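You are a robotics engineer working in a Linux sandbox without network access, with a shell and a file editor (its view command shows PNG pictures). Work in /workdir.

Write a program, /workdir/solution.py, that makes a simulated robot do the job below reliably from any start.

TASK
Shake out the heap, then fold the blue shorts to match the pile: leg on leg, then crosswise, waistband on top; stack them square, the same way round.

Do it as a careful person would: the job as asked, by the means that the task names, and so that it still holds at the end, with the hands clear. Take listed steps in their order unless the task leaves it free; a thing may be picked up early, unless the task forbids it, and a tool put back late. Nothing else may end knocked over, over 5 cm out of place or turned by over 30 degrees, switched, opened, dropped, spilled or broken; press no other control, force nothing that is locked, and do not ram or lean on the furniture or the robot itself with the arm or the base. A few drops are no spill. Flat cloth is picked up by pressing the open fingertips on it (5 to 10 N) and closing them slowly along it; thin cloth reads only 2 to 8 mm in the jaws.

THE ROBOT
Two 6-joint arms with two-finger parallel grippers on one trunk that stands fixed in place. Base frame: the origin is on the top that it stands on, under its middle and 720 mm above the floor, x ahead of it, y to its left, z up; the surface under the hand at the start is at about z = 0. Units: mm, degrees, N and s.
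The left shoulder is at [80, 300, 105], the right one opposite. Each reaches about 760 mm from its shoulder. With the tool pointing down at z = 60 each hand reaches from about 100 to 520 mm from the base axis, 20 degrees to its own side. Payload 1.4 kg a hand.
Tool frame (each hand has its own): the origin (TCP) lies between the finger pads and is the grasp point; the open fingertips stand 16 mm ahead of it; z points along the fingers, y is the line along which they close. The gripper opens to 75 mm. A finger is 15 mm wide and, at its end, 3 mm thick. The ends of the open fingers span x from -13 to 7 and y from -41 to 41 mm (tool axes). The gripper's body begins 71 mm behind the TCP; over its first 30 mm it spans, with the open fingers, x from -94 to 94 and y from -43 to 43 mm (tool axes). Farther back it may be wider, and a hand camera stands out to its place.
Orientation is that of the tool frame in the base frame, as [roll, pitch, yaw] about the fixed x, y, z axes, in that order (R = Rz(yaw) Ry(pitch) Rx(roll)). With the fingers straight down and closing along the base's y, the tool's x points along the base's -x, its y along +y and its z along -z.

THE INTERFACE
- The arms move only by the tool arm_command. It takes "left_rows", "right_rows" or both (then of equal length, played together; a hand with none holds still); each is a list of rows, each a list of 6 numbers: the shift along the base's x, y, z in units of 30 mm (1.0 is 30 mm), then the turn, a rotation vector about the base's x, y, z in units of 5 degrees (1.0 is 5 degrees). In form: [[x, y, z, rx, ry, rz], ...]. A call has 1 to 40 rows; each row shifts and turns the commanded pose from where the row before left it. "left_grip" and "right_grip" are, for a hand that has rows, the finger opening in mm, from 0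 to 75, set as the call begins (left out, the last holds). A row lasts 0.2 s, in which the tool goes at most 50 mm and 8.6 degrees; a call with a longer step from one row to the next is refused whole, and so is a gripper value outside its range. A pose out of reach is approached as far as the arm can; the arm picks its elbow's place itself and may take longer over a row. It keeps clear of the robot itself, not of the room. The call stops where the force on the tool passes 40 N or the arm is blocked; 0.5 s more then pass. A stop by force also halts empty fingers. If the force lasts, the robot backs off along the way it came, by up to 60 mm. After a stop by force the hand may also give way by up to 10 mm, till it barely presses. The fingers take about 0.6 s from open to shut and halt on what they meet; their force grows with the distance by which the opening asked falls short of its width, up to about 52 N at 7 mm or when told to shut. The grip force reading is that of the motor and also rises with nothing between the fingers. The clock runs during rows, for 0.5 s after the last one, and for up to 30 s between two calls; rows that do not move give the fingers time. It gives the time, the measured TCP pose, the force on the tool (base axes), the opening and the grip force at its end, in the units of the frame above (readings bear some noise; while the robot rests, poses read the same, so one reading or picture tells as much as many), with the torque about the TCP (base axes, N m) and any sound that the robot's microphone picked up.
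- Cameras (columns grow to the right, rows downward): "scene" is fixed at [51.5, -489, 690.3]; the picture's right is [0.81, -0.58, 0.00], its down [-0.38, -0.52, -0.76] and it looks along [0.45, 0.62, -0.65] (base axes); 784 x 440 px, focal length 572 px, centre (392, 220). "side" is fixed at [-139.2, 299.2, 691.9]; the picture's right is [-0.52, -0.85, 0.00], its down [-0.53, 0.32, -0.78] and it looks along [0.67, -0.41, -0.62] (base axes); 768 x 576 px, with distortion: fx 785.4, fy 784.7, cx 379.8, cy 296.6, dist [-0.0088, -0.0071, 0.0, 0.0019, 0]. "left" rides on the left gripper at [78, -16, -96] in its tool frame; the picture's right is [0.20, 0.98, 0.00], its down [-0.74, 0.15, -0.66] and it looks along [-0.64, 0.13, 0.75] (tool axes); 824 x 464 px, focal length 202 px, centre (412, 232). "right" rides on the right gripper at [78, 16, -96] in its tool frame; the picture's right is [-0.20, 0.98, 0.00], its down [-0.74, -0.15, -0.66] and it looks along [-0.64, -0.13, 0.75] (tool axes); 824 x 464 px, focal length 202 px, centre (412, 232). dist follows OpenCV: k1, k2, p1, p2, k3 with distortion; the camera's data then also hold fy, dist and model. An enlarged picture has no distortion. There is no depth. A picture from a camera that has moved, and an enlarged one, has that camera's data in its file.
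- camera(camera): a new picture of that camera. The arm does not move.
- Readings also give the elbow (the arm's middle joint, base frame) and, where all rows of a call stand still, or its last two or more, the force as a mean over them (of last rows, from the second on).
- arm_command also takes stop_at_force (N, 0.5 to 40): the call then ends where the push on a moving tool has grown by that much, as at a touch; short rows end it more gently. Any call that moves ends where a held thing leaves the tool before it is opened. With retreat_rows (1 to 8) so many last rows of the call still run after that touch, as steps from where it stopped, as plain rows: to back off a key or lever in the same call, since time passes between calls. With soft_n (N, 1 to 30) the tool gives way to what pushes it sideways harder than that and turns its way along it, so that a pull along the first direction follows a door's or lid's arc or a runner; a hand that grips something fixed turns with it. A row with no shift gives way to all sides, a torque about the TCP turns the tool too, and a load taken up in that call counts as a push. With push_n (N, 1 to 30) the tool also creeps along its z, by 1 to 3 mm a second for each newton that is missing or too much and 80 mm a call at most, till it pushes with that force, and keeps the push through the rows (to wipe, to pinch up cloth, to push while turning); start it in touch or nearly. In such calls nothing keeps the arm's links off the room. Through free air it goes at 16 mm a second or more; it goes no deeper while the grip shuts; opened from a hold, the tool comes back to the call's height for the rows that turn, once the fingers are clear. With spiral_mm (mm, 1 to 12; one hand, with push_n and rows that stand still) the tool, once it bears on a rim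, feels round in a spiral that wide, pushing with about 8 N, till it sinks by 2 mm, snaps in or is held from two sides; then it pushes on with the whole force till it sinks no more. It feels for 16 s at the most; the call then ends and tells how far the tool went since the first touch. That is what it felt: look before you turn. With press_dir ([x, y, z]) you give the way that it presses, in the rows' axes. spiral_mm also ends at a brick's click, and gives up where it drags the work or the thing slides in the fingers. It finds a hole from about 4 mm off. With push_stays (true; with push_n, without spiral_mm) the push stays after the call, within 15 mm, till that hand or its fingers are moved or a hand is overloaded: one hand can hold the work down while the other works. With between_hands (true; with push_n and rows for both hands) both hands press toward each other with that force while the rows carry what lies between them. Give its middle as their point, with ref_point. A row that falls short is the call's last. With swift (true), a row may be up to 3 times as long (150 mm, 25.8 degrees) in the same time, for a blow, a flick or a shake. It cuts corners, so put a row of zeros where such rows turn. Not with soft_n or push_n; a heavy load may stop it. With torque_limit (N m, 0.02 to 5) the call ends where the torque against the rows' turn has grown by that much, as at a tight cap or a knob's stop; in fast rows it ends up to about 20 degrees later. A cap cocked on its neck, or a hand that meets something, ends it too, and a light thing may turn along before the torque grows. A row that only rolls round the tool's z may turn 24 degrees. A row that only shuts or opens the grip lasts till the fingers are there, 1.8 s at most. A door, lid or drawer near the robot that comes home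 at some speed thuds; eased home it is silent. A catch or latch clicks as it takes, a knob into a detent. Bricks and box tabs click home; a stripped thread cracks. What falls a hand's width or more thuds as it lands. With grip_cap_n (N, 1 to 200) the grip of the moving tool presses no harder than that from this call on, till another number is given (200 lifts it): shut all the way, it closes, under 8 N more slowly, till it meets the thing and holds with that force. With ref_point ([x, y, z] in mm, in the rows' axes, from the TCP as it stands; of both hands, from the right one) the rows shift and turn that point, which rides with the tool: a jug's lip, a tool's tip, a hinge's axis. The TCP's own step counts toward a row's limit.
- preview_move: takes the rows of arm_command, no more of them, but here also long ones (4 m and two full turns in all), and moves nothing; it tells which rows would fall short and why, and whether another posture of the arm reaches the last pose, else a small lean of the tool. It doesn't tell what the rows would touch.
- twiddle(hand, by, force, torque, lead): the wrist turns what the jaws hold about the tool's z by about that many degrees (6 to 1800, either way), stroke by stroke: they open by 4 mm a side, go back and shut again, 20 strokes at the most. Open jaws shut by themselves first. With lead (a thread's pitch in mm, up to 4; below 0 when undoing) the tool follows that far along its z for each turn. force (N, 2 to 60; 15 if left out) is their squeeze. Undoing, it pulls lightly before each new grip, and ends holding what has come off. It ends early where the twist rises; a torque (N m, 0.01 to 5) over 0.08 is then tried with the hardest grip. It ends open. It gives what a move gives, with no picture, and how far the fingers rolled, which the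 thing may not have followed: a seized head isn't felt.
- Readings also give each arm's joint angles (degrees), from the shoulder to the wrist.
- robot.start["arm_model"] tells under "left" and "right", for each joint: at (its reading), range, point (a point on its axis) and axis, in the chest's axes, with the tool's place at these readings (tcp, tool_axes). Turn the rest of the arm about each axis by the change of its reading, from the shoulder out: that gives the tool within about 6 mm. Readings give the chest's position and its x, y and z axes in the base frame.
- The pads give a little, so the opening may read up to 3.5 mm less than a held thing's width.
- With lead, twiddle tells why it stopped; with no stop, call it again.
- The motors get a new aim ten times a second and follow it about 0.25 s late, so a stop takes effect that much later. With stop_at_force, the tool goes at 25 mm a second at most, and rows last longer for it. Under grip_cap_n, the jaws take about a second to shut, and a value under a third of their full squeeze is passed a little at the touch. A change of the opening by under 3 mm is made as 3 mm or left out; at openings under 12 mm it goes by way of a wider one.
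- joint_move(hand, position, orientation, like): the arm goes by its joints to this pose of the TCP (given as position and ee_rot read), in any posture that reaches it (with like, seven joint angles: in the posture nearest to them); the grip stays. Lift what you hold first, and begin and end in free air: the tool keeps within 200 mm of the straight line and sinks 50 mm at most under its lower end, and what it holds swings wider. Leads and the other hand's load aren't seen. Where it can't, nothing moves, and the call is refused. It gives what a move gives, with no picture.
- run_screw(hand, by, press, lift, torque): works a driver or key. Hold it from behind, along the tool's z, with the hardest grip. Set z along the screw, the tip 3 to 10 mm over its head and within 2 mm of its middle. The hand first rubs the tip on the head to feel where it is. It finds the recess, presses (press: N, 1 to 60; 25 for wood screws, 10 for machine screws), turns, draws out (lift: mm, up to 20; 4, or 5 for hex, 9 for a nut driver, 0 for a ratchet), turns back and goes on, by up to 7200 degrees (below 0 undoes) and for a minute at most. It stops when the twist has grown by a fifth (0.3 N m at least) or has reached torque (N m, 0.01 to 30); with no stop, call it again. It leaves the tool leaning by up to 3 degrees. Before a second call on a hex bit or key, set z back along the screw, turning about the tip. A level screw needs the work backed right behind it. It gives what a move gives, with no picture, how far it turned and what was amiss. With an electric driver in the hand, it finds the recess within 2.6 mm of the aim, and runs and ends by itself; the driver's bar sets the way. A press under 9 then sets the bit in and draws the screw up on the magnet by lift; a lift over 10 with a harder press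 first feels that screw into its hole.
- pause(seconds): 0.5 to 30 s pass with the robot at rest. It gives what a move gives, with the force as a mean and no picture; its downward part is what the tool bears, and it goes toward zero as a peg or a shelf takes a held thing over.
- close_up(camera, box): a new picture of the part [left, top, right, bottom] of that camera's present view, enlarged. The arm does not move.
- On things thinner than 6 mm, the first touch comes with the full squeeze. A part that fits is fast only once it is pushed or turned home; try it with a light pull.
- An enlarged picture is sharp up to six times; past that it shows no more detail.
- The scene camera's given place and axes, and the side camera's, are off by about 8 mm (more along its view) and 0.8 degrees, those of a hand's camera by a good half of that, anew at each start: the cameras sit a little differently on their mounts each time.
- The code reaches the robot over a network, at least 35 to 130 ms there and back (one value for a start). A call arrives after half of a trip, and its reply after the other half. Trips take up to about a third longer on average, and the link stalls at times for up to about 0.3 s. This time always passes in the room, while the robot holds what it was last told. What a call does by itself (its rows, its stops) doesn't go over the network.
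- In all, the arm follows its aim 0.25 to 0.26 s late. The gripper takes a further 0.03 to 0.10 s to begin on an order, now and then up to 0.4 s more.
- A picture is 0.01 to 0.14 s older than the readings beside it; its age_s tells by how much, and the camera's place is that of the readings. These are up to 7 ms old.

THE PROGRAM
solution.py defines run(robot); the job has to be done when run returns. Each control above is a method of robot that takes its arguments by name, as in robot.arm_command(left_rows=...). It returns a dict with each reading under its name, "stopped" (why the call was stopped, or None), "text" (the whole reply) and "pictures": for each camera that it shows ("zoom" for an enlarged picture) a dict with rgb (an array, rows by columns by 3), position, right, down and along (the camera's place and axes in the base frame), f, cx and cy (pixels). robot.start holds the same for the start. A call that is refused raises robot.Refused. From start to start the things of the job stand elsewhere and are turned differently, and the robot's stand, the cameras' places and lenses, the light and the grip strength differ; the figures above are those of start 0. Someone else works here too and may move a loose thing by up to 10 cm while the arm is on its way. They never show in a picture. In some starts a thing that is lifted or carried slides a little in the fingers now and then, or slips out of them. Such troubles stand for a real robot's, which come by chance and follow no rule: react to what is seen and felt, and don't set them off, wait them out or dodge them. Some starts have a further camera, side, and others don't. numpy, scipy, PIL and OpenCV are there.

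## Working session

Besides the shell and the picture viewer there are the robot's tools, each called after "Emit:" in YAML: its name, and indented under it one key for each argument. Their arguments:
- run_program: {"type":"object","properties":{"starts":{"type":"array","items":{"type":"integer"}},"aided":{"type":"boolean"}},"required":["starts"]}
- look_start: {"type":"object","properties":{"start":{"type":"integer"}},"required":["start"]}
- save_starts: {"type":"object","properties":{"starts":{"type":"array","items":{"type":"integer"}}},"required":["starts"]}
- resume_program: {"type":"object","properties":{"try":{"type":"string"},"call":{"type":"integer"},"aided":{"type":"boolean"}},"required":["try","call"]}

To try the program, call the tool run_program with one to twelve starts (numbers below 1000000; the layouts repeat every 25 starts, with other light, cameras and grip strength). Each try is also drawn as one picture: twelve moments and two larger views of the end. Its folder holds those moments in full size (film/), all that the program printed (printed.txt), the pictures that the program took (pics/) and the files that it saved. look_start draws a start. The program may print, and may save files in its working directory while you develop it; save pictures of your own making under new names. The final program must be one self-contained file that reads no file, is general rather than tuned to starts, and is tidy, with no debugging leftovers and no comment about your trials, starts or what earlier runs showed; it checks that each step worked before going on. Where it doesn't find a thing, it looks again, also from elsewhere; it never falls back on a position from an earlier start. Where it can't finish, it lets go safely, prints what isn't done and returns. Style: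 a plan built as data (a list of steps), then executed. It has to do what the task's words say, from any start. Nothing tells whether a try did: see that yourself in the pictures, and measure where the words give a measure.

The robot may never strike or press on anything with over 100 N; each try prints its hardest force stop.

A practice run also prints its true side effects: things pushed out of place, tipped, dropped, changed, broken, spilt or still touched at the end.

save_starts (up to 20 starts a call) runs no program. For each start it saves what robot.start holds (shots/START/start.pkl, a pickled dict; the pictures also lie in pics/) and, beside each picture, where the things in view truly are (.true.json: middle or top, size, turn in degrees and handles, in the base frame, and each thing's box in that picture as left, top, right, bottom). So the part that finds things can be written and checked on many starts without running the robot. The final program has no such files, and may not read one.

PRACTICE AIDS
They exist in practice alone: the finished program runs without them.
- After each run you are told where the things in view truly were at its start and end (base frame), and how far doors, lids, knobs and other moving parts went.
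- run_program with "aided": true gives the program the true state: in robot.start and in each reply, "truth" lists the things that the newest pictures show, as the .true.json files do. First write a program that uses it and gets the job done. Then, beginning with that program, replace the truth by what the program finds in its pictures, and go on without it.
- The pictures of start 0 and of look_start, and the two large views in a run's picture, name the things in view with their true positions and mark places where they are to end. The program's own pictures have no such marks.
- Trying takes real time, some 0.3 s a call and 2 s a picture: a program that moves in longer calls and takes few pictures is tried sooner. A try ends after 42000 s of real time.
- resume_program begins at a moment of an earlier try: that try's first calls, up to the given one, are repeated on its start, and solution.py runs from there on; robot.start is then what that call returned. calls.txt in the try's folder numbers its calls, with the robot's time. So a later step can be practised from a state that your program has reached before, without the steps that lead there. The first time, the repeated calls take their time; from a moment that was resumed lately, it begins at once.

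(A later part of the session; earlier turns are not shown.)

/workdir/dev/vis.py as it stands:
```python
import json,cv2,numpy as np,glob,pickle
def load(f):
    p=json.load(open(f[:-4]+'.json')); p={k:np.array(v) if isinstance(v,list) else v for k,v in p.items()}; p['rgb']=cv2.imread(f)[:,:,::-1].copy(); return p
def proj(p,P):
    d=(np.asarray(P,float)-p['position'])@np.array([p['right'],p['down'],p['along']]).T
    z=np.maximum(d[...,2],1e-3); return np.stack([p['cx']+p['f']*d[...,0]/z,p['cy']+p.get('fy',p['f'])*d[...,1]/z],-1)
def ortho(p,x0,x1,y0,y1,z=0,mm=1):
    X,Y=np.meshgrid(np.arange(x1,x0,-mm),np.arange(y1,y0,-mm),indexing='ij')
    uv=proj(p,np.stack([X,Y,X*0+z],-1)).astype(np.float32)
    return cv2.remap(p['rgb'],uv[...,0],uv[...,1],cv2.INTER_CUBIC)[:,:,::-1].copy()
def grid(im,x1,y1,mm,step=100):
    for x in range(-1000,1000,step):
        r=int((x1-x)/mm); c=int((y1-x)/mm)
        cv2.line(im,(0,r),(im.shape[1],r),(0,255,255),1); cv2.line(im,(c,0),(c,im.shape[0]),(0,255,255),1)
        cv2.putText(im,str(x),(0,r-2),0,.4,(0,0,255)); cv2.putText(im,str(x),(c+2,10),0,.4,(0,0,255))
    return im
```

```bash
cd /workdir && cat dev/exp.py dev/spy.py dev/core.py dev/mock2.py dev/mk.sh dev/vs.py dev/data.py
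```

```text
from core import *
from spy import *
def show(g,rgb): return np.ascontiguousarray(rgb[::-1,::-1,::-1])
def px(g,p): return (2*g.half-g.cells(p))[...,::-1].round().astype(np.int32)
class Exp:
    def __init__(s,robot):
        s.r=Spy(robot); s.a=Arms(s.r); s.e=Eyes(s.r,s.a); s.h=Hands(s.a,s.e); s.k=0
    def survey(s):
        pics=s.e.survey(); G=Grid((250,-100),(500,700),3.); v=View(G,pics,40); s.pile,iou=fit(v,FOLDED); c=s.pile.place([136,145]); log('pile',s.pile,iou,s.r.truth['folded shorts'])
        s.a.planner.bumps=[(c,180,45)]; s.far=c[0]+210; s.y0=c[1]+170; s.grid=Grid((400,s.y0+240),(340,360),2.); s.bar=grown(filled(s.grid,s.pile.place(FOLDED)),12)
        return s.view(pics[-2:])
    def view(s,pics):
        v=View(s.grid,pics,barred=s.bar); P=np.vstack([np.c_[v.outline,v.outline[:,0]*0+z] for z in(0,40)])
        return View(s.grid,[s.e.enlarged(p,P) for p in pics],barred=s.bar)
    def look(s,k=0,hands=(0,1)): return s.view(s.e.look(LOOKS[k],hands))
    def draw(s,v,name,pts=(),polys=()):
        g=v.grid; A=[p.sample(g.raised(v.z)) for p in v.pictures]; w=np.array([ok*(1+(p.sort(g.raised(v.z))!=0))/(300+norm(g.points-p.place[:2])) for p,(c,ok) in zip(v.pictures,A)])
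        im=show(g,np.choose(w.argmax(0)[...,None],[c for c,ok in A])*(w.max(0)>0)[...,None])
        for P in polys: cv2.polylines(im,[px(g,np.array(P))],True,(0,255,255),1)
        for p in pts: cv2.circle(im,tuple(int(c) for c in px(g,p)),3,(0,0,255),-1)
        cv2.putText(im,f'{start_no()} {name} #{s.r.n}',(3,16),0,.55,(0,255,255),2); cv2.imwrite(f'v{s.k:02d}_{name}.jpg',im); s.k+=1
        pickle.dump((s.r.n,g.middle,g.half*g.cell,v.z,[(p.place,p.axes) for p in v.pictures]),open(f'v{s.k-1:02d}_{name}.pkl','wb'))
    def oc(s): t=s.r.truth['blue shorts']; return np.array(t['own_corners']+[t['neck']])
import time,pickle,os,numpy as np,builtins
np.set_printoptions(suppress=True,precision=1,linewidth=200)
def log(*a):
    with open('log.txt','a') as f: builtins.print(*a,file=f)
def start_no():
    try: return int(os.getcwd().split('start')[-1].split('_')[0])
    except ValueError: return int(os.environ.get('START',0))
class Spy:
    """logs every call; keeps the newest truth"""
    def __init__(s,robot):
        s.r=robot; s.start=robot.start; s.Refused=robot.Refused; s.n=0; s.t0=time.time(); s.truth={}; s.keep(robot.start); s.c0=time.process_time(); s.rec=open('calls.pkl','wb'); s.dump('start',{},robot.start)
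    def dump(s,name,kw,r): pickle.dump((s.n,name,kw,{k:v for k,v in r.items() if k!='pictures'}),s.rec); s.rec.flush()
    def keep(s,r):
        for t in r.get('truth') or []:
            if not(t['name']=='folded shorts' and t['centre'][2]<25): s.truth[t['name']]=t
    def __getattr__(s,name):
        def call(**kw):
            cpu=time.process_time()-s.c0
            r=getattr(s.r,name)(**kw); s.n+=1; s.keep(r); s.dump(name,kw,r)
            head=f"#{s.n} t={r.get('time_s')} real={time.time()-s.t0:.0f} cpu={cpu:.2f}"
            if name in('camera','close_up'):
                log(head,name,*kw.values(),*[(np.array(t['own_corners']+[t['neck']]).astype(int).tolist(),t['lies_open'],t['top_z']) for t in r.get('truth') or [] if t['name']=='blue shorts' and 'neck' in t])
            else:
                extra=[l for l in r['text'].split('\n') if l and not l.startswith(('time_s','left_','right_','chest','left joints','right joints'))]
                log(head,len(kw.get('left_rows',[])),{k:v for k,v in kw.items() if 'rows' not in k} or '',*[f"{h[0].upper()}{np.array(r[h+'_position']).round()} F{np.array(r[h+'_wrist_force']).round()} w{r[h+'_grip_width']}" for h in('left','right')],'STOP '+str(r['stopped']) if r['stopped'] else '',*extra)
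            s.c0=time.process_time()
            return r
        return call
import glob as _g
from spy import log
for _f in sorted(_g.glob('/workdir/src/*.py')): exec(compile(open(_f).read(),_f,'exec'))
# kinematic dry run with drawn cloth
import sys,os; sys.path.insert(0,'/workdir/dev'); sys.path.insert(0,'/workdir')
from mock import *; import exp; from core import *
os.environ['START']=sys.argv[1]; os.makedirs('/tmp/mock',exist_ok=True); os.chdir('/tmp/mock'); open('log.txt','w')
m=Mock(int(sys.argv[1])%25)
class Fake:
    def __init__(s,P): s.P=np.array(P,float); s.place=np.zeros(3); s.axes=np.eye(3)
    def sort(s,pts): return 2*filled(s.g,s.P).astype(np.float32)-1
def fake(e,P): f=Fake(P); f.g=e.grid; return View(e.grid,[f])
def survey(s):
    t=s.r.truth['folded shorts']; s.pile=Frame(Frame(np.array(t['centre'][:2]),t['yaw']-90).place([-136,-145]),t['yaw']-90); c=s.pile.place([136,145])
    s.a.planner.bumps=[(c,180,45)]; s.far=c[0]+210; s.y0=c[1]+170; s.grid=Grid((400,s.y0+240),(340,360),2.); s.a.travel(LOOKS[0]); s.i=0
    return fake(s,s.oc()[3,:2]+[[-10,0],[90,-90],[190,0],[90,90]])
def look(s,k=0,hands=(0,1)):
    t=s.a.tips()[:,:2]; q=s.a.q.copy(); q[list(hands)]=LOOKS[k][list(hands)]; s.a.travel(q,dict.fromkeys(hands,75)); s.i+=1; f=Frame(t.mean(0),heading(t[0]-t[1])-90)
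    if len(hands)==1: s.i=0; s.r.truth['blue shorts']['own_corners'][2]=list(t[1]+[150,310])+[0]; s.r.truth['blue shorts']['own_corners'][3]=list(t[1])+[0]; return fake(s,t[1]+[[0,0],[350,200],[150,310]])
    if s.i==1: yI=s.y0+235; L=min(s.far-35,80+np.sqrt(600**2-(yI+300)**2))-160; s.r.truth['blue shorts']['neck']=[150,yI,0]; return fake(s,f.place([[-15,-190],[L,-250],[L,-15],[L-100,0],[L,15],[L,250],[-15,190]]))
    return fake(s,Frame(t[0]+[15,25],-78).place(HALVED))
exp.Exp.survey=survey; exp.Exp.look=look; exp.Exp.draw=lambda *a:0; exp.Eyes.shift=lambda *a:(np.zeros(2),0); exp.Eyes.look=lambda *a:sys.exit()
import solution; solution.run(m)
for s in "$@"; do python3 dev/mock2.py $s; echo == $s; grep -v "camera\|shift\|pressed" /tmp/mock/log.txt | awk '/TROUBLE/{print;next} /^pinch/{if($2>6)print;next} {for(i=1;i<=NF;i++) if($i=="fault" && ($(i+1)>100 || $(i+3)>28)) print}' | sed 's/F\[0 0 0\]//g' | cut -c1-240; done
# vs.py RUN cols width name[,name] [starts...] : sheet of the program's drawn views
import sys,glob,os; sys.path.insert(0,'/workdir/dev')
from sheet import *
run,cols,w,names=sys.argv[1:5]; ds=[f'runs/{run}_start{s}' for s in sys.argv[5:]] or sorted(glob.glob(f'runs/{run}_*'),key=lambda d:int(d.split('start')[1].split('_')[0]))
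if os.path.exists('view/a.jpg'): os.remove('view/a.jpg')
sheet([cv2.resize(cv2.imread(f),(361,341)) if int(w)<=361 else cv2.imread(f) for d in ds for f in sorted(glob.glob(d+'/v*.jpg')) if any(n in f.split('/')[-1] for n in names.split(','))],int(cols),int(w))
import sys,os,time; sys.path.insert(0,'/workdir/dev')
from tops import *; from core import *
np.set_printoptions(suppress=True,precision=1,linewidth=200)
class Run:
    def __init__(s,run,start):
        s.d=f'/workdir/runs/{run}_start{start}'; s.C=calls(s.d); s.start=start; s.marks=None; s.cache=pickle.load(open(s.d+'/poses.pkl','rb')) if os.path.exists(s.d+'/poses.pkl') else {}
        s.shots=[n for n,c in s.C.items() if c[1]=='camera']; s.zooms=[n for n,c in s.C.items() if c[1]=='close_up']; s.ref=s.shots[:7]
    def q(s,n):
        r=[c[3] for k,c in s.C.items() if k<=n and 'left_joint angles' in c[3]][-1]; a=np.array([r[h+'_joint angles'] for h in HANDS]); return (np.delete(a,2,1)-[0,0,0,0,90,0])*[[-1,1,1,1,-1,-1],[1]*6]
    def raw(s,n): return Picture(load(s.C[n][4]),s.C[n][2]['camera'],s.q(n))
    def survey(s):
        s.marks=[Landmarks(s.raw(n)) for n in s.ref]
        if s.ref[0] in s.cache:
            for n,m in zip(s.ref,s.marks): m.picture.place,m.picture.axes=s.cache[n]
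        else:
            s.inl=true_up(s.marks)
            for n,m in zip(s.ref,s.marks): s.cache[n]=m.picture.place,m.picture.axes
    def pic(s,n):
        p=s.raw(n); m=max(k for k in s.shots if k<=n and s.C[k][2]['camera']==p.name)
        if m not in s.cache:
            if not s.marks: s.survey()
            if m not in s.cache: q=s.raw(m); s.inl=true_up([Landmarks(q)],s.marks); s.cache[m]=q.place,q.axes
            pickle.dump(s.cache,open(s.d+'/poses.pkl','wb'))
        p.place,p.axes=s.cache[m]; return p
    def truth(s,n,name='blue shorts'):
        for k in range(n,-1,-1):
            for t in s.C[k][3].get('truth') or []:
                if t['name']==name and not(name=='folded shorts' and t['centre'][2]<25): return t
def show(g,rgb): return np.ascontiguousarray(rgb[::-1,::-1,::-1])
def px(g,p): return (2*g.half-g.cells(p))[...,::-1].round().astype(np.int32)
def mark(im,g,p,t,col=(0,0,255)): x,y=px(g,p); cv2.circle(im,(int(x),int(y)),2,col,-1); cv2.putText(im,t,(int(x)+3,int(y)),0,.6,col,2)
def poly(im,g,P,col=(0,255,255),closed=True): cv2.polylines(im,[px(g,np.array(P))],closed,col,1)
def rect(t): return np.array(t['centre'][:2])+np.array([[1,1],[1,-1],[-1,-1],[-1,1]])*t['size'][:2]/2@spin(2,t['yaw'])[:2,:2].T
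def label(im,t): cv2.putText(im,t,(5,22),0,.7,(0,0,0),4); cv2.putText(im,t,(5,22),0,.7,(0,255,255),2); return im

def saved(run,start,name):
    """the views that the program drew"""
    R=Run(run,start); out=[]
    for f in sorted(glob.glob(f'{R.d}/v*_{name}*.pkl')):
        n,mid,half,z,poses=pickle.load(open(f,'rb'))[:5]; pics=[R.raw(k) for k in [k for k in R.zooms if k<=n][-len(poses):]]
        for p,c in zip(pics,poses): p.place,p.axes=c
        t=R.truth(7,'folded shorts'); g=Grid(mid,half,2.); v=View(g,pics,z,grown(filled(g,Frame(Frame(np.array(t['centre'][:2]),t['yaw']-90).place([-136,-145]),t['yaw']-90).place(FOLDED)),12)&(z<20)); v.n=n; v.R=R; out.append(v)
    return out
```

```bash
cd /workdir && ls runs | awk -F_ '{print $1}' | sort | uniq -c && ls runs/010_start* | head -60 && cat dev/mock.py dev/sheet.py dev/tops.py
```

```text
      1 003
      3 004
      2 005
     12 006
      1 007
      1 008
      3 009
     12 010
     12 011
     12 012
runs/010_start10:
calls.pkl
calls.txt
film
film.png
log.txt
pics
poses.pkl
printed.txt
solution.py

runs/010_start11:
calls.pkl
calls.txt
film
film.png
log.txt
pics
poses.pkl
printed.txt
solution.py

runs/010_start12:
calls.pkl
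calls.txt
film
film.png
log.txt
pics
poses.pkl
printed.txt
solution.py

runs/010_start20:
calls.pkl
calls.txt
film
film.png
log.txt
pics
poses.pkl
printed.txt
solution.py

runs/010_start23:
calls.pkl
calls.txt
film
film.png
log.txt
pics
poses.pkl
printed.txt
solution.py

runs/010_start25:
calls.pkl
calls.txt
film
film.png
import sys,os,pickle,json,glob,numpy as np; sys.path.insert(0,'/workdir/dev')
from kin import Kin,Rot
import core
class Refused(Exception): pass
class Mock:
    Refused=Refused
    def __init__(s,n):
        s.start=pickle.load(open(f'/workdir/shots/{n}/start.pkl','rb')); s.k={h:Kin(h) for h in core.HANDS}; s.t=0; s.w={h:75 for h in core.HANDS}
        s.p={h:(np.array(s.start[h+'_position']),Rot.from_euler('xyz',s.start[h+'_ee_rot'],degrees=True).as_matrix()) for h in core.HANDS}
        s.truth=s.start['truth']=sum([json.load(open(f))['things'] for f in glob.glob(f'/workdir/shots/{n}/pics/*.true.json')],[]); s.pl=core.Planner()
    def q(s): return np.array([s.k[h].ik(*s.p[h]) for h in core.HANDS])
    def reading(s,text=''):
        r=dict(time_s=round(s.t,1),stopped=None,text=text)
        for h,q,sg in zip(core.HANDS,s.q(),(-1,1)):
            r.update({h+'_position':list(s.p[h][0]),h+'_wrist_force':[0,0,0],h+'_grip_width':s.w[h],h+'_joint angles':[sg*q[0],q[1],0,q[2],q[3],90+sg*q[4],sg*q[5]]})
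        return r
    def arm_command(s,**kw):
        worst=0; jump=0; assert len(kw['left_rows'])<=40
        for rows in zip(kw['left_rows'],kw['right_rows']):
            q0=s.q()
            for h,row in zip(core.HANDS,np.array(rows)):
                f=3 if kw.get('swift') else 1; assert np.linalg.norm(row[:3])*30<=50*f and np.linalg.norm(row[3:])*5<=8.6*f
                s.p[h]=(s.p[h][0]+row[:3]*30,Rot.from_rotvec(row[3:]*5,degrees=True).as_matrix()@s.p[h][1]); s.w[h]=max(4,kw.get(h+'_grip',s.w[h]))
            s.t+=.2; worst=max(worst,s.pl.cost(s.q(),{})[0]); jump=max(jump,abs(s.q()-q0).max())
        s.t+=.6
        return s.reading(f'fault {worst:.1f} jump {jump:.0f} q {s.q().round().astype(int).tolist()}')
    def camera(s,camera):
        p=dict(s.start['pictures'][camera])
        if camera in core.HANDS:
            R0=Rot.from_euler('xyz',s.start[camera+'_ee_rot'],degrees=True).as_matrix(); P,R=s.p[camera]; D=R@R0.T
            p['position']=P+D@(np.array(p['position'])-s.start[camera+'_position'])
            for k in('right','down','along'): p[k]=D@p[k]
        return dict(pictures={camera:p},truth=s.truth)
    def close_up(s,camera,box): return dict(pictures={'zoom':s.camera(camera)['pictures'][camera]},truth=s.truth)
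if __name__=='__main__':
    os.environ['START']=sys.argv[1]; os.makedirs('/tmp/mock',exist_ok=True); os.chdir('/tmp/mock'); open('log.txt','w')
    sys.path.insert(0,'/workdir'); import solution; solution.run(Mock(int(sys.argv[1])%25))
import sys,glob,cv2,numpy as np,os
def sheet(files,cols,w,out='view/a.jpg'):
    ims=[]
    for f in files:
        im=cv2.imread(f) if isinstance(f,str) else f
        h=int(w*.6) if len({(cv2.imread(g) if isinstance(g,str) else g).shape for g in files[:6]})>1 else int(w*im.shape[0]/im.shape[1]) if not ims else ims[0].shape[0]
        s=min(w/im.shape[1],h/im.shape[0]); r=cv2.resize(im,None,fx=s,fy=s,interpolation=cv2.INTER_AREA)[:h,:w]; c=np.zeros((h,w,3),np.uint8); c[:r.shape[0],:r.shape[1]]=r
        if isinstance(f,str): cv2.putText(c,(f.split('/')[1].split('_')[-1][5:]+' ' if f.startswith('runs') else '')+os.path.basename(f)[:-4],(3,15),0,.5,(0,0,255),2)
        ims.append(c)
    while len(ims)%cols: ims.append(ims[0]*0)
    cv2.imwrite(out,np.vstack([np.hstack(ims[i:i+cols]) for i in range(0,len(ims),cols)]))
if __name__=='__main__': sheet(sys.argv[3:],int(sys.argv[1]),int(sys.argv[2]))
# top-down views of every zoom picture of a camera: tops.py RUN cam cols width starts...
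import sys,pickle; sys.path.insert(0,'/workdir/dev')
from vis import *; from sheet import sheet
def calls(d):
    """n -> (n, name, kw, reply, picture file)"""
    f=open(d+'/calls.pkl','rb'); o={}; pics=iter(sorted((p for p in glob.glob(d+'/pics/*.png') if '/000_' not in p),key=lambda p:int(p.split('/')[-1].split('_')[0])))
    while True:
        try: c=pickle.load(f); o[c[0]]=c+((next(pics,None) if c[1] in('camera','close_up') else None),)
        except EOFError: return o
def files(run,*specs): return [calls(f'/workdir/runs/{run}_start{s.split(":")[0]}')[int(n)][4] for s in specs for n in s.split(':')[1].split(',')]
if __name__=='__main__':
    run,cam,cols,w=sys.argv[1:5]; rows=[]
    if cam=='raw': sheet([f[9:] for f in files(run,*sys.argv[5:])],int(cols),int(w)); sys.exit()
    for s in sys.argv[5:]:
        d=f'runs/{run}_start{s}'; C=calls(d); ims=[]
        for n,name,kw,r,f in C.values():
            if name=='close_up' and kw['camera']==cam and n>19:
                p=load(f); im=ortho(p,50,750,-220,480,0,1.4)
                t=[t for t in r.get('truth',[]) if t['name']=='blue shorts']
                if t and t[0]['top_z']>400: continue
                for i,c in enumerate(t[0]['own_corners']+[t[0]['neck']] if t else []): cv2.putText(im,'0123n'[i],(int((480-c[1])/1.4)-5,int((750-c[0])/1.4)+5),0,.6,(0,0,255),2)
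                cv2.putText(im,f"{s} #{n} {t[0]['lies_open'] if t else ''}",(5,22),0,.7,(0,255,255),2); ims.append(im)
        rows+=(ims+[im*0]*9)[:int(cols)]
    sheet(rows,int(cols),int(w))
```

```bash
cd /workdir && python3 dev/vs.py 012 4 361 heap
```

```text
(no output)
```

View /workdir/view/a.jpg

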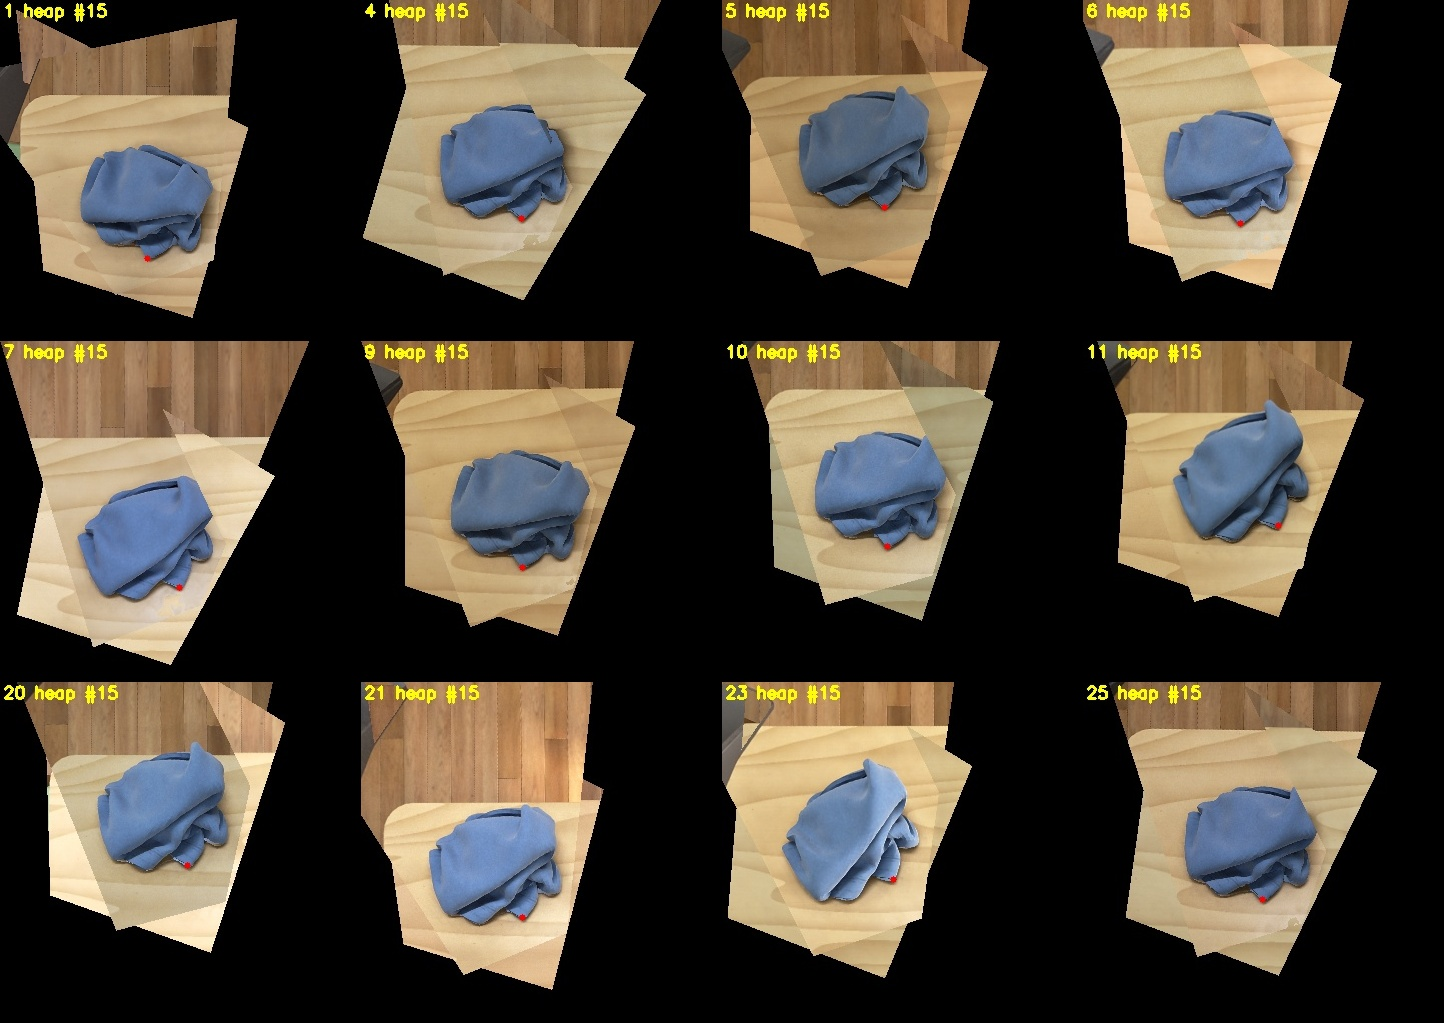

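```bash
cd /workdir && cat runs/010_start10/solution.py; echo; echo ======; cat runs/011_start*/solution.py | head -70
```

```text
import sys; sys.path.insert(0,'/workdir/dev')
from exp import *
STARTS=[25,33,12,9,10,23,4,6,5,20,3,11]
def run(robot):
    v=STARTS.index(start_no()); e=Exp(robot); a=e.a; e.survey(); e.cap=[None,50][v%2]; kind=v//2
    oc=e.oc(); turn=heading(oc[2]-oc[3])-heading(np.array([56,140.])); T=lambda p:oc[3,:2]+spin(2,turn)[:2,:2]@(np.array(p)-[314,117])
    W=(T([300,112]),along(turn+180),16,0,True,.3); lobe=(T([313,203]),along(turn+165),14,0,True,.4)
    def spread(span):
        e.yaw0=[np.clip(wrap(a.aim(h).yaw),-60,60)-90 for h in(0,1)]
        t=a.tips(); m=t.mean(0); top=e.pair([430,e.mid,570],span)
        a.carry([e.pair(at(m,300),(span+norm(t[0]-t[1]))/2),top],70); e.shake(top); log('span',norm(a.tips()[0]-a.tips()[1])); e.shot('scene'); e.shot('left'); e.shot('right')
        a.carry([e.pair([e.far-30,e.mid,520],span-15)],60); a.carry([e.pair([e.far-170,e.mid,170],span-15),e.pair([300,e.mid,50],span-15),e.pair([200,e.mid,12],span-25)],[40,70][v%2])
        e.release((0,1)); e.look(); e.shot('scene')
    def corner(i,jaw=0):
        oc=e.oc()[:,:2]; u=unit(unit(oc[i]-oc[4])+unit(oc[i]-oc[3-i])); return (oc[i]+u*15,u,18,jaw,True,0)
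    def lobe_now():
        oc=e.oc()[:,:2]; R=spin(2,heading(oc[2]-oc[4])-heading(np.array([-37,52.])))[:2,:2]; return (oc[2]+R@[-57,-54],R@along(165),14,0,True,.4)
    if kind==0:
        if not e.pinch({1:W},opening=50): return
        g=a.aim(1); a.carry([{1:replace(g,point=g.point+[-40,-110,0])}]); a.travel(np.array([LOOKS[0][0],a.q[1]])); p=e.shot('left'); e.zoom('left',e.region(),p)
        e.pinch({0:lobe_now()},opening=55); spread(330)
    elif kind==1:
        if not e.pinch({0:lobe},opening=55): return
        g=a.aim(0); a.carry([{0:replace(g,point=g.point+[-30,80,0])}]); a.travel(np.array([a.q[0],LOOKS[1][1]])); p=e.shot('right'); e.zoom('right',e.region(),p)
        e.pinch({1:(e.oc()[3,:2]+W[1]*15,)+W[1:]},opening=50); spread(330)
    else:
        if not e.pinch({1:W},opening=50): return
        g=a.aim(1); top={1:Aim(np.array([400,20,620.]),30)}
        a.carry([{1:replace(g,point=g.point+[-30,-30,150])},top],70); e.shake(top)
        a.travel(np.array([[50,-25,80,70,25,-100],a.q[1]])); box=[[x,y,z] for x in(250,550) for y in(-80,120) for z in(0,640)]
        e.zoom('left',box); e.shot('scene')
        a.travel(np.array([[25,-22,56,83,25,106],a.q[1]])); e.zoom('left',box)
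        way={2:[[480,250,480],[330,20,170],[170,-90,30]],3:[[560,100,520],[400,50,170],[170,-20,30]],4:[[330,260,500],[330,60,170],[200,-110,30]],5:[[430,160,420],[330,-20,250],[230,-100,150]]}[kind]
        a.travel(np.array([LOOKS[2][0],a.q[1]])); a.carry([{1:Aim(np.array(p,float),40)} for p in way],60); p=e.shot('left'); e.zoom('left',e.region(),p); e.shot('scene')
        c=corner(2); e.pinch({0:c[:4]+(False,0)},opening=50); spread(380)
    jaw=[0,45,-45][v%3]
    if not e.pinch({0:corner(2,jaw),1:corner(3,-jaw)}): return
    spread(385)
    # waist corner on waist corner
    oc=e.oc(); c=corner(2,45)
    if not e.pinch({0:c}): return
    g=a.aim(0); arc=[{0:Aim(at(oc[2]+(oc[3]-oc[2])*(1-np.cos(t))/2,12+110*np.sin(t)),g.yaw)} for t in np.linspace(0,np.pi,7)[1:]]
    a.carry(arc,50); a.settle([0],4,1); e.release([0]); e.look(); oc=e.oc()[:,:2]; u=unit(oc[4]-oc[3]); n=along(heading(u)+90)
    if not e.pinch({0:(oc[4]+n*10,unit(u+n),25,45,True,0),1:((oc[2]+oc[3])/2+unit(n-u)*15,unit(n-u),25,-45,True,0)},opening=65): return
    e.yaw0=[a.aim(h).yaw-90 for h in(0,1)]; top=e.pair([430,e.mid,570],175,90,-40)
    a.carry([e.pair([330,e.mid-40,300],170,90,-40),top],70); e.shake(top,2); log('span',norm(a.tips()[0]-a.tips()[1])); e.shot('scene'); e.shot('left'); e.shot('right')
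    a.carry([e.pair([e.far-60,e.mid-50,520],175,90,-40)],60); a.carry([e.pair([e.far-170,e.mid-50,170],175,90,-40),e.pair([300,e.mid-50,50],175,80),e.pair([160,e.mid-50,12],170,77)],50)
    e.release((0,1)); e.look(); e.shot('scene')

======
import sys; sys.path.insert(0,'/workdir/dev')
from exp import *
STARTS=[25,33,12,9,10,23,4,6,5,20,3,11]
def run(robot):
    try: job(robot)
    except Trouble as t: log('TROUBLE',t); print(t)
def job(robot):
    k=STARTS.index(start_no()); e=Exp(robot); a,h=e.a,e.h; v=e.survey(); far,y0=e.far,e.y0; iron=k%2; pull=k%3==2
    tip,out,_=min(v.corners(),key=lambda c:norm(c[0]-e.oc()[3,:2])); e.draw(v,'heap',[tip])
    h.pinch(v,{1:Pinch(tip-13*out,heading(out),50,0,-.3*out)})
    top={1:Aim(np.array([400,y0+150,620.]),30)}; h.carry([moved({1:a.aim(1)},[-30,-30,150]),top],70); h.shake(top,2,(50,0,-90))
    a.travel(np.array([LOOKS[2][0],a.q[1]])); h.carry([{1:Aim(np.array(p,float),40)} for p in[[400,min(y0+400,270),490],[330,y0+170,170],[200,y0+20,25]]],60)
    v=e.look(2,[0]); oc=e.oc()[:,:2]
    try: tip,out=other_waist_corner(v,a.tips()[1])
    except Trouble: tip=oc[2]+99
    e.draw(v,'trail',[tip,oc[2]])
    if norm(tip-oc[2])>40: out=unit(oc[2]-oc[3]); tip=oc[2]+12*out
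    h.pinch(v,{0:Pinch(tip-16*out,heading(out),55)},False)
    yI=y0+215; xI=min(far-45,60+np.sqrt(575**2-(yI+300)**2)); span=min(h.span()+40,372)
    top=h.both(np.array([400,yI,570]),span); h.carry([h.both(at(a.tips().mean(0),300),h.span()),top],70); h.shake(top,3,(50,0,-90)); log('span',h.span()); span=min(span,h.span()+12)
    way=[[far+20,520],[far+20,330],[far-170,270]] if iron else [[far-30,500],[far-50,440],[far-220,280]]
    if pull: way+=[[300,100],[180,14]]
    else:
        z=450-(xI-255); back=(z-80)/2; way+=[[xI-265,280],[255,z],[255+back,z-back],[175,14]]
    h.carry([h.both(np.array([x,yI,z]),span,84 if x<200 else 90) for x,z in way],45); t=a.tips()[:,:2]; waist=Frame(t.mean(0),heading(t[0]-t[1])-90); h.release()
    def features(v):
        line=waist.local(v.outline); M=waist.place([np.median(line[(abs(line[:,1])<30)&(line[:,0]<70),0]),0]); return M,inner_hem_corners(v,waist)
    v=e.look(); M,(Il,Ir)=features(v); e.draw(v,'spread',[M,waist.place(Il),waist.place(Ir)]); log('I',Il,Ir); ax=along(waist.angle)
    if pull:
        h.pinch(v,{0:Pinch(M+22*ax,waist.angle,50,-90)}); d=xI-170; h.carry([{0:replace(a.aim(0),point=np.array([170,yI,np.interp(d,[240,300,400],[300,250,150])]))}])
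        v=e.look(0,[1]); Il,Ir=inner_hem_corners(v,waist); e.draw(v,'pulled',[waist.place(Il),waist.place(Ir)]); log('I',Il,Ir)
        if norm(Il-Ir)>40:
            h.pinch(v,{1:Pinch(waist.place(Ir+[-16,-12]),waist.angle+20,45)}); h.carry([{1:replace(a.aim(1),point=at(waist.place(Il+[-16,-8]),15))}]); h.held={1}; h.release(); h.held={0}
            v=e.look(0,[1]); Ir=Il; e.draw(v,'paired',[waist.place(Il)])
        h.pinch(v,{1:Pinch(waist.place((Il+Ir)/2+[-22,0]),waist.angle,75,-90)})
    else:
        if norm(Il-Ir)>40:
            h.pinch(v,{0:Pinch(waist.place(Il+[-16,12]),waist.angle-20,45)}); h.carry([{0:replace(a.aim(0),point=at(waist.place(Ir+[-16,8]),15))}]); h.release()
            v=e.look(); M,I2=features(v); Il=Ir; e.draw(v,'paired',[M,*waist.place(I2)])
        h.pinch(v,{0:Pinch(M+22*ax,waist.angle,50,-90),1:Pinch(waist.place((Il+Ir)/2+[-22,0]),waist.angle,75,-90)})
    t=a.tips(); m=t.mean(0); ang=heading(t[0]-t[1])%360; span=min(norm(t[0]-t[1])+60,430); yM=y0+275
    top=h.both(np.array([390,yM,390]),440); h.carry([h.both(np.array([370,m[1],200]),span,ang-25),h.both(np.array([380,yM,330]),420,120),top],50); h.shake(top,2,(30,0,-60)); log('span',h.span()); span=min(440,h.span()+15)
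    for c in('scene','left','right'): e.e.take(c)
    way=[[far+20,320],[far+20,130],[far-130,110]] if iron else [[far-30,300],[far-45,240],[far-200,90]]
    h.carry([h.both(np.array([x,yM,z]),span) for x,z in way+[[215,14]]],45); h.release()
    v=e.look(); f,iou=fit(v,HALVED); log('halved',f,iou); P=f.local(v.points); row=P[abs(P[:,0]-268)<10,1]; lo,hi=row.min(),row.max()
    ends=f.place([[268,hi-18],[268,lo+15]]); e.draw(v,f'half{iou*100:.0f}',ends,[f.place(HALVED)])
    op=[36,50][k//2%2]; h.pinch(v,{i:Pinch(ends[i],f.angle,op,90) for i in(0,1)}); span=hi-lo-33+8; L=268-op/2
    stop=lambda s,z:h.both(at(e.pile.place([s,10+span/2]),z),span,e.pile.angle+90)
    h.carry([h.both(at(ends.mean(0),330),span,f.angle+90),stop(-20,L+90)],50)
    for c in('scene','left','right'): e.e.take(c)
    h.carry([stop(-5,L+45),stop(L-45,95),stop(L,60)],30); a.settle((0,1),4,1)
    for c in('left','right'): e.e.take(c)
    h.release(at(along(e.pile.angle)*15,60))
    pics=e.e.look(LOOKS[2],[1]); g=Grid(e.pile.place([136,145]),(255,270),1.5,e.pile.angle); v=View(g,[e.e.enlarged(pics[0],g.raised(50)[::20,::20].reshape(-1,3))],50); e.draw(v,'end',[],[e.pile.place(FOLDED)]); e.e.take('scene')
import sys; sys.path.insert(0,'/workdir/dev')
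from exp import *
STARTS=[25,33,12,9,10,23,4,6,5,20,3,11]
def run(robot):
    try: job(robot)
    except Trouble as t: log('TROUBLE',t); print(t)
def job(robot):
    k=STARTS.index(start_no()); e=Exp(robot); a,h=e.a,e.h; v=e.survey(); far,y0=e.far,e.y0; iron=k%2; pull=k%3==2
    tip,out,_=min(v.corners(),key=lambda c:norm(c[0]-e.oc()[3,:2])); e.draw(v,'heap',[tip])
    h.pinch(v,{1:Pinch(tip-13*out,heading(out),50,0,-.3*out)})
    top={1:Aim(np.array([400,y0+150,620.]),30)}; h.carry([moved({1:a.aim(1)},[-30,-30,150]),top],70); h.shake(top,2,(50,0,-90))
    a.travel(np.array([LOOKS[2][0],a.q[1]])); h.carry([{1:Aim(np.array(p,float),40)} for p in[[400,min(y0+400,270),490],[330,y0+170,170],[200,y0+20,25]]],60)
    v=e.look(2,[0]); oc=e.oc()[:,:2]
    try: tip,out=other_waist_corner(v,a.tips()[1])
    except Trouble: tip=oc[2]+99
```

```bash
cd /workdir && ls runs/012_start*/v*.jpg runs/011_start*/v*.jpg | grep -v "trail\|heap" | sed 's/runs\///' | tr '\n' ' '; python3 dev/vs.py 012 4 361 spread,half
```

```text
011_start10/v02_spread.jpg 011_start10/v03_half88.jpg 011_start10/v04_end.jpg 011_start11/v02_spread.jpg 011_start11/v03_pulled.jpg 011_start11/v04_half77.jpg 011_start11/v05_end.jpg 011_start20/v02_spread.jpg 011_start23/v02_spread.jpg 011_start23/v03_pulled.jpg 011_start23/v04_paired.jpg 011_start23/v05_half84.jpg 011_start23/v06_end.jpg 011_start25/v02_spread.jpg 011_start25/v03_paired.jpg 011_start3/v02_spread.jpg 011_start3/v03_paired.jpg 011_start33/v02_spread.jpg 011_start33/v03_paired.jpg 011_start33/v04_half62.jpg 011_start4/v02_spread.jpg 011_start4/v03_paired.jpg 011_start4/v04_half87.jpg 011_start4/v05_end.jpg 011_start5/v02_spread.jpg 011_start5/v03_pulled.jpg 011_start5/v04_paired.jpg 011_start6/v02_spread.jpg 011_start6/v03_half73.jpg 011_start6/v04_end.jpg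 011_start9/v02_spread.jpg 011_start9/v03_paired.jpg 011_start9/v04_half83.jpg 011_start9/v05_end.jpg 012_start1/v05_spread0.jpg 012_start10/v05_spread1.jpg 012_start10/v06_paired.jpg 012_start10/v07_half78_i0.jpg 012_start10/v08_end.jpg 012_start11/v05_spread0.jpg 012_start11/v06_half79_i0.jpg 012_start20/v05_spread1.jpg 012_start21/v05_spread1.jpg 012_start21/v06_half70_i0.jpg 012_start21/v07_end.jpg 012_start23/v04_spread1.jpg 012_start23/v05_half89_i1.jpg 012_start23/v06_end.jpg 012_start25/v05_spread0.jpg 012_start4/v05_spread0.jpg 012_start4/v06_paired.jpg 012_start4/v07_half80_i0.jpg 012_start5/v05_spread1.jpg 012_start6/v04_spread0.jpg 012_start7/v05_spread1.jpg 012_start9/v04_spread0.jpg 012_start9/v05_paired.jpg 
```

View /workdir/view/a.jpg

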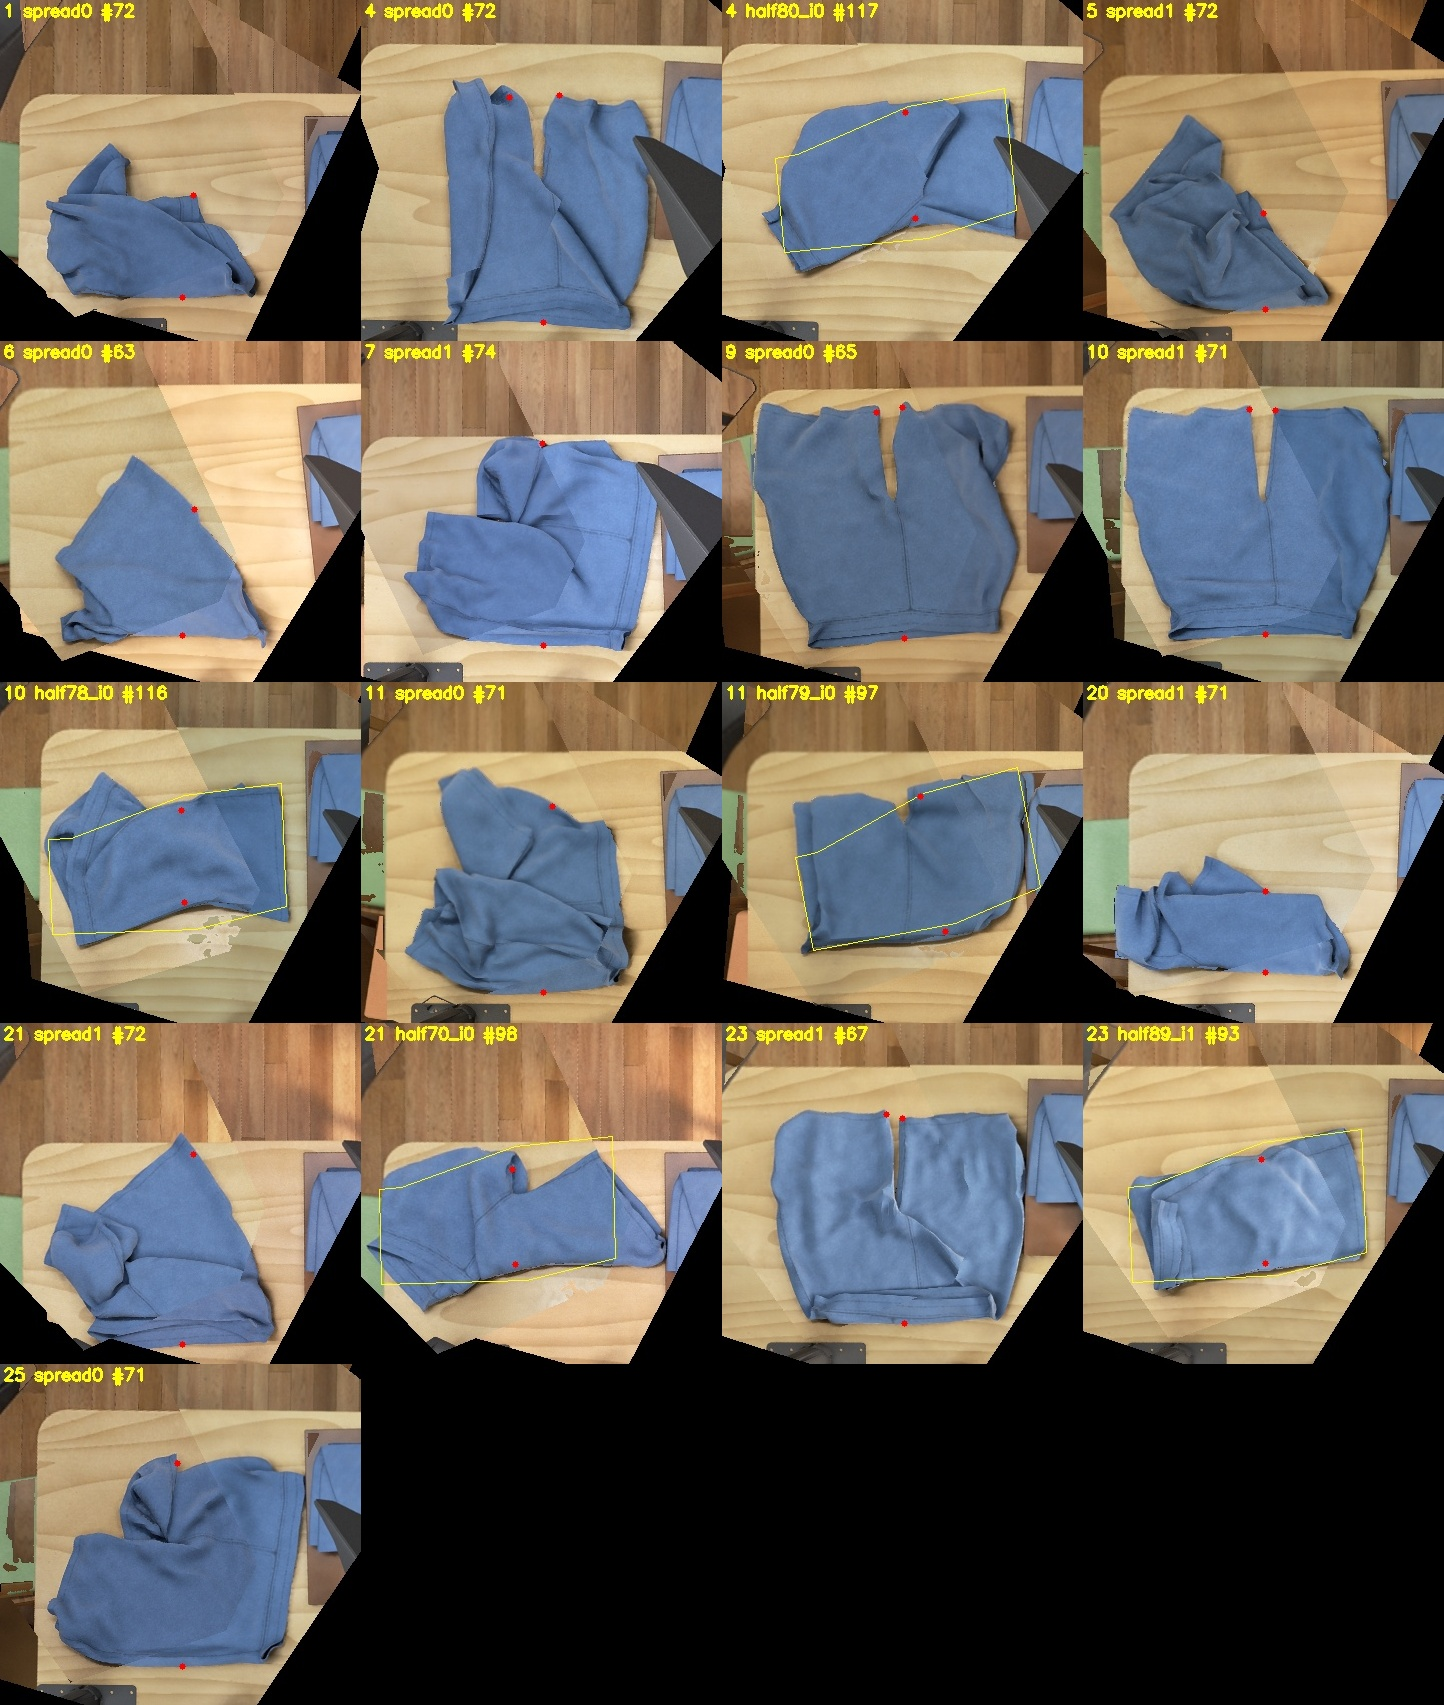

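```bash
cd /workdir; for d in runs/00[3-9]_* runs/012_*; do echo -n "$d "; grep -o "t=[0-9.]* real=[0-9]*" $d/log.txt | tail -1; done; grep -v "camera\|close_up" runs/012_start23/log.txt | grep "^#" | cut -c1-60 | awk '{print $1,$2,$3,$4,$5}' | tr '\n' ';' | sed 's/real=//g; s/cpu=//g; s/t=//g'
```

```text
runs/003_start0 runs/004_start13 runs/004_start22 runs/004_start25 runs/005_start15 t=37.7 real=364
runs/005_start25 t=36.0 real=311
runs/006_start10 t=39.1 real=887
runs/006_start12 t=36.3 real=917
runs/006_start14 t=39.4 real=1069
runs/006_start15 t=37.6 real=863
runs/006_start16 t=31.7 real=830
runs/006_start20 t=38.1 real=605
runs/006_start25 t=34.3 real=462
runs/006_start3 t=35.6 real=421
runs/006_start30 t=37.5 real=731
runs/006_start33 t=34.1 real=395
runs/006_start5 t=35.9 real=488
runs/006_start9 t=35.0 real=885
runs/007_start10 t=61.1 real=173
runs/008_start23 t=65.4 real=163
runs/009_start0 runs/009_start1 runs/009_start2 runs/012_start1 t=113.2 real=3467
runs/012_start10 t=215.7 real=5194
runs/012_start11 t=171.3 real=4975
runs/012_start20 t=115.8 real=3518
runs/012_start21 t=205.1 real=5520
runs/012_start23 t=185.1 real=5058
runs/012_start25 t=129.9 real=3846
runs/012_start4 t=187.3 real=4869
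runs/012_start5 t=116.8 real=3721
runs/012_start6 t=99.0 real=2948
runs/012_start7 t=141.8 real=4115
runs/012_start9 t=125.7 real=3364
#1 3.5 9 0.04 14;#2 4.3 12 0.00 1;#5 7.7 24 0.40 9;#6 8.5 26 0.00 1;#9 11.7 38 0.41 6;#10 12.6 40 0.00 1;#16 17.9 63 0.21 10;#17 18.9 83 0.00 1;#19 20.2 111 0.02 3;#20 21.1 137 0.00 1;#21 22.7 207 0.02 5;#22 24.6 292 0.00 1;#24 26.1 355 0.02 4;#25 29.7 492 0.11 14;#26 31.9 554 0.02 8;#27 35.0 626 0.02 12;#28 39.8 782 0.11 20;#29 40.6 811 0.00 1;#30 41.4 843 0.00 1;#33 46.8 1041 0.14 19;#34 51.6 1232 0.17 20;#35 52.5 1268 0.00 1;#36 53.3 1310 0.00 1;#39 58.0 1513 0.20 16;#40 62.8 1695 0.16 20;#41 63.7 1729 0.00 1;#42 64.5 1766 0.00 1;#45 68.6 1958 0.21 13;#46 69.5 1993 0.00 1;#48 71.1 2065 0.03 4;#49 71.9 2102 0.00 1;#50 72.8 2140 0.00 1;#51 74.4 2233 0.03 5;#52 76.5 2337 0.00 1;#54 78.0 2412 0.02 4;#55 82.4 2571 0.17 17;#56 85.5 2674 0.01 12;#57 92.5 2962 0.40 30;#59 97.8 3171 0.30 21;#60 98.9 3209 0.00 1;#61 101.4 3283 0.06 9;#62 106.9 3300 0.12 24;#63 107.7 3303 0.00 1;#68 112.7 3321 0.49 12;#69 113.5 3324 0.00 1;#72 115.3 3342 0.04 4;#73 116.2 3370 0.00 1;#74 117.0 3400 0.00 1;#75 119.1 3482 0.07 7;#76 121.8 3592 0.00 1;#79 124.2 3667 0.04 7;#80 128.6 3822 0.17 18;#81 130.8 3906 0.01 8;#85 137.8 4134 0.30 28;#86 138.9 4172 0.00 1;#87 142.4 4250 0.09 14;#88 145.1 4258 0.04 10;#89 145.9 4260 0.00 1;#94 151.8 4284 0.82 13;#95 152.7 4287 0.00 1;#98 154.6 4321 0.06 4;#99 155.4 4356 0.00 1;#100 156.2 4385 0.00 1;#101 158.0 4450 0.06 5;#102 160.0 4523 0.00 1;#105 162.0 4610 0.08 5;#106 168.5 4769 0.22 27;#110 173.7 4929 0.11 20;#111 174.5 4955 0.00 1;#114 175.8 4993 0.00 1;#115 178.8 5037 0.07 11;#116 184.2 5056 0.07 23;#117 185.1 5058 0.00 1;grep: runs/003_start0/log.txt: No such file or directory
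grep: runs/004_start13/log.txt: No such file or directory
grep: runs/004_start22/log.txt: No such file or directory
grep: runs/004_start25/log.txt: No such file or directory
grep: runs/009_start0/log.txt: No such file or directory
grep: runs/009_start1/log.txt: No such file or directory
grep: runs/009_start2/log.txt: No such file or directory
```

```bash
cd /workdir && for d in 005_start15 005_start25 012_start21; do grep "^#" runs/$d/log.txt | awk '{print $1,$2,$3}' | tail -42 | tr '\n' ';' | sed 's/real=//g; s/t=//g'; echo; done; ls -la --time-style=full-iso runs/003_start0 runs/004_start25 | head -30; cat runs/003_start0/calls.txt | tail -3
```

```text
#1 1.4 3;# 2 shot;# 3 shot;#4 5.4 14;# 5 shot;# 6 shot;#7 7.4 21;# 8 shot;# 9 shot;#10 12.8 34;# 11 shot;# 12 shot;#13 15.5 43;# 14 shot;# 15 shot;#16 17.9 52;# 17 shot;# 18 shot;# 19 shot;# 20 shot;# 21 shot;# 22 shot;#23 24.2 71;#24 26.1 88;# 25 shot;#26 29.2 161;#27 30.4 193;#28 37.7 364;# 29 shot;# 30 shot;# 31 shot;# 32 shot;
#1 1.4 3;# 2 shot;# 3 shot;#4 5.2 14;# 5 shot;# 6 shot;#7 6.9 19;# 8 shot;# 9 shot;#10 12.1 32;# 11 shot;# 12 shot;#13 14.6 40;# 14 shot;# 15 shot;#16 16.8 47;# 17 shot;# 18 shot;# 19 shot;# 20 shot;# 21 shot;# 22 shot;#23 22.9 64;#24 24.7 81;# 25 shot;#26 27.7 152;#27 28.8 180;#28 36.0 311;# 29 shot;# 30 shot;# 31 shot;# 32 shot;
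#85 143.9 4627;#86 146.1 4676;#87 None 4680;#88 None 4684;#89 None 4690;#90 152.0 4822;#91 153.0 4844;#92 157.7 4903;#93 161.8 4915;#94 162.6 4917;#95 None 4918;#96 None 4920;#97 None 4924;#98 None 4926;#99 168.2 4937;#100 169.2 4947;#101 None 4949;#102 None 4952;#103 171.3 4975;#104 172.1 4987;#105 173.0 4999;#106 174.8 5031;#107 177.0 5071;#108 None 5075;#109 None 5078;#110 178.9 5110;#111 186.4 5234;#112 None 5237;#113 None 5241;#114 None 5245;#115 194.3 5410;#116 195.2 5429;#117 None 5433;#118 None 5436;#119 197.3 5475;#120 199.0 5503;#121 204.3 5517;#122 205.1 5520;#123 None 5521;#124 None 5524;#125 None 5528;#126 None 5529;
runs/003_start0:
total 1160
drwxr-xr-x  4 agent agent    4096 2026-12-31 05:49:18.210494353 +0000 .
drwxr-xr-x 61 agent agent    4096 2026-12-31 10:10:46.942567789 +0000 ..
-rw-r--r--  1 agent agent     176 1970-01-01 00:00:00.000000000 +0000 calls.txt
drwxr-xr-x  2 agent agent    4096 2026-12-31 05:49:18.202494353 +0000 film
-rw-r--r--  1 agent agent 1153808 1970-01-01 00:00:00.000000000 +0000 film.png
drwxr-xr-x  2 agent agent    4096 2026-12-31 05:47:54.505600678 +0000 pics
-rw-r--r--  1 agent agent    7928 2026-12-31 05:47:55.401228631 +0000 printed.txt
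-rw-r--r--  1 agent agent    1506 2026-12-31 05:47:17.911453411 +0000 solution.py

runs/004_start25:
total 1344
drwxr-xr-x  4 agent agent    4096 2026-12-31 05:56:04.782476094 +0000 .
drwxr-xr-x 61 agent agent    4096 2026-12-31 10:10:46.942567789 +0000 ..
-rw-r--r--  1 agent agent     547 1970-01-01 00:00:00.000000000 +0000 calls.txt
drwxr-xr-x  2 agent agent    4096 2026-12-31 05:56:04.770476095 +0000 film
-rw-r--r--  1 agent agent 1310263 1970-01-01 00:00:00.000000000 +0000 film.png
-rw-r--r--  1 agent agent   32119 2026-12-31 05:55:54.346476563 +0000 log.pkl
drwxr-xr-x  2 agent agent    4096 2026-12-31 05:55:54.326261602 +0000 pics
-rw-r--r--  1 agent agent    5839 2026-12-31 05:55:54.346476563 +0000 printed.txt
-rw-r--r--  1 agent agent    1086 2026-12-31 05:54:59.135486059 +0000 solution.py
8 7.5 s close_up
9 7.7 s close_up
10 7.8 s preview_move
```

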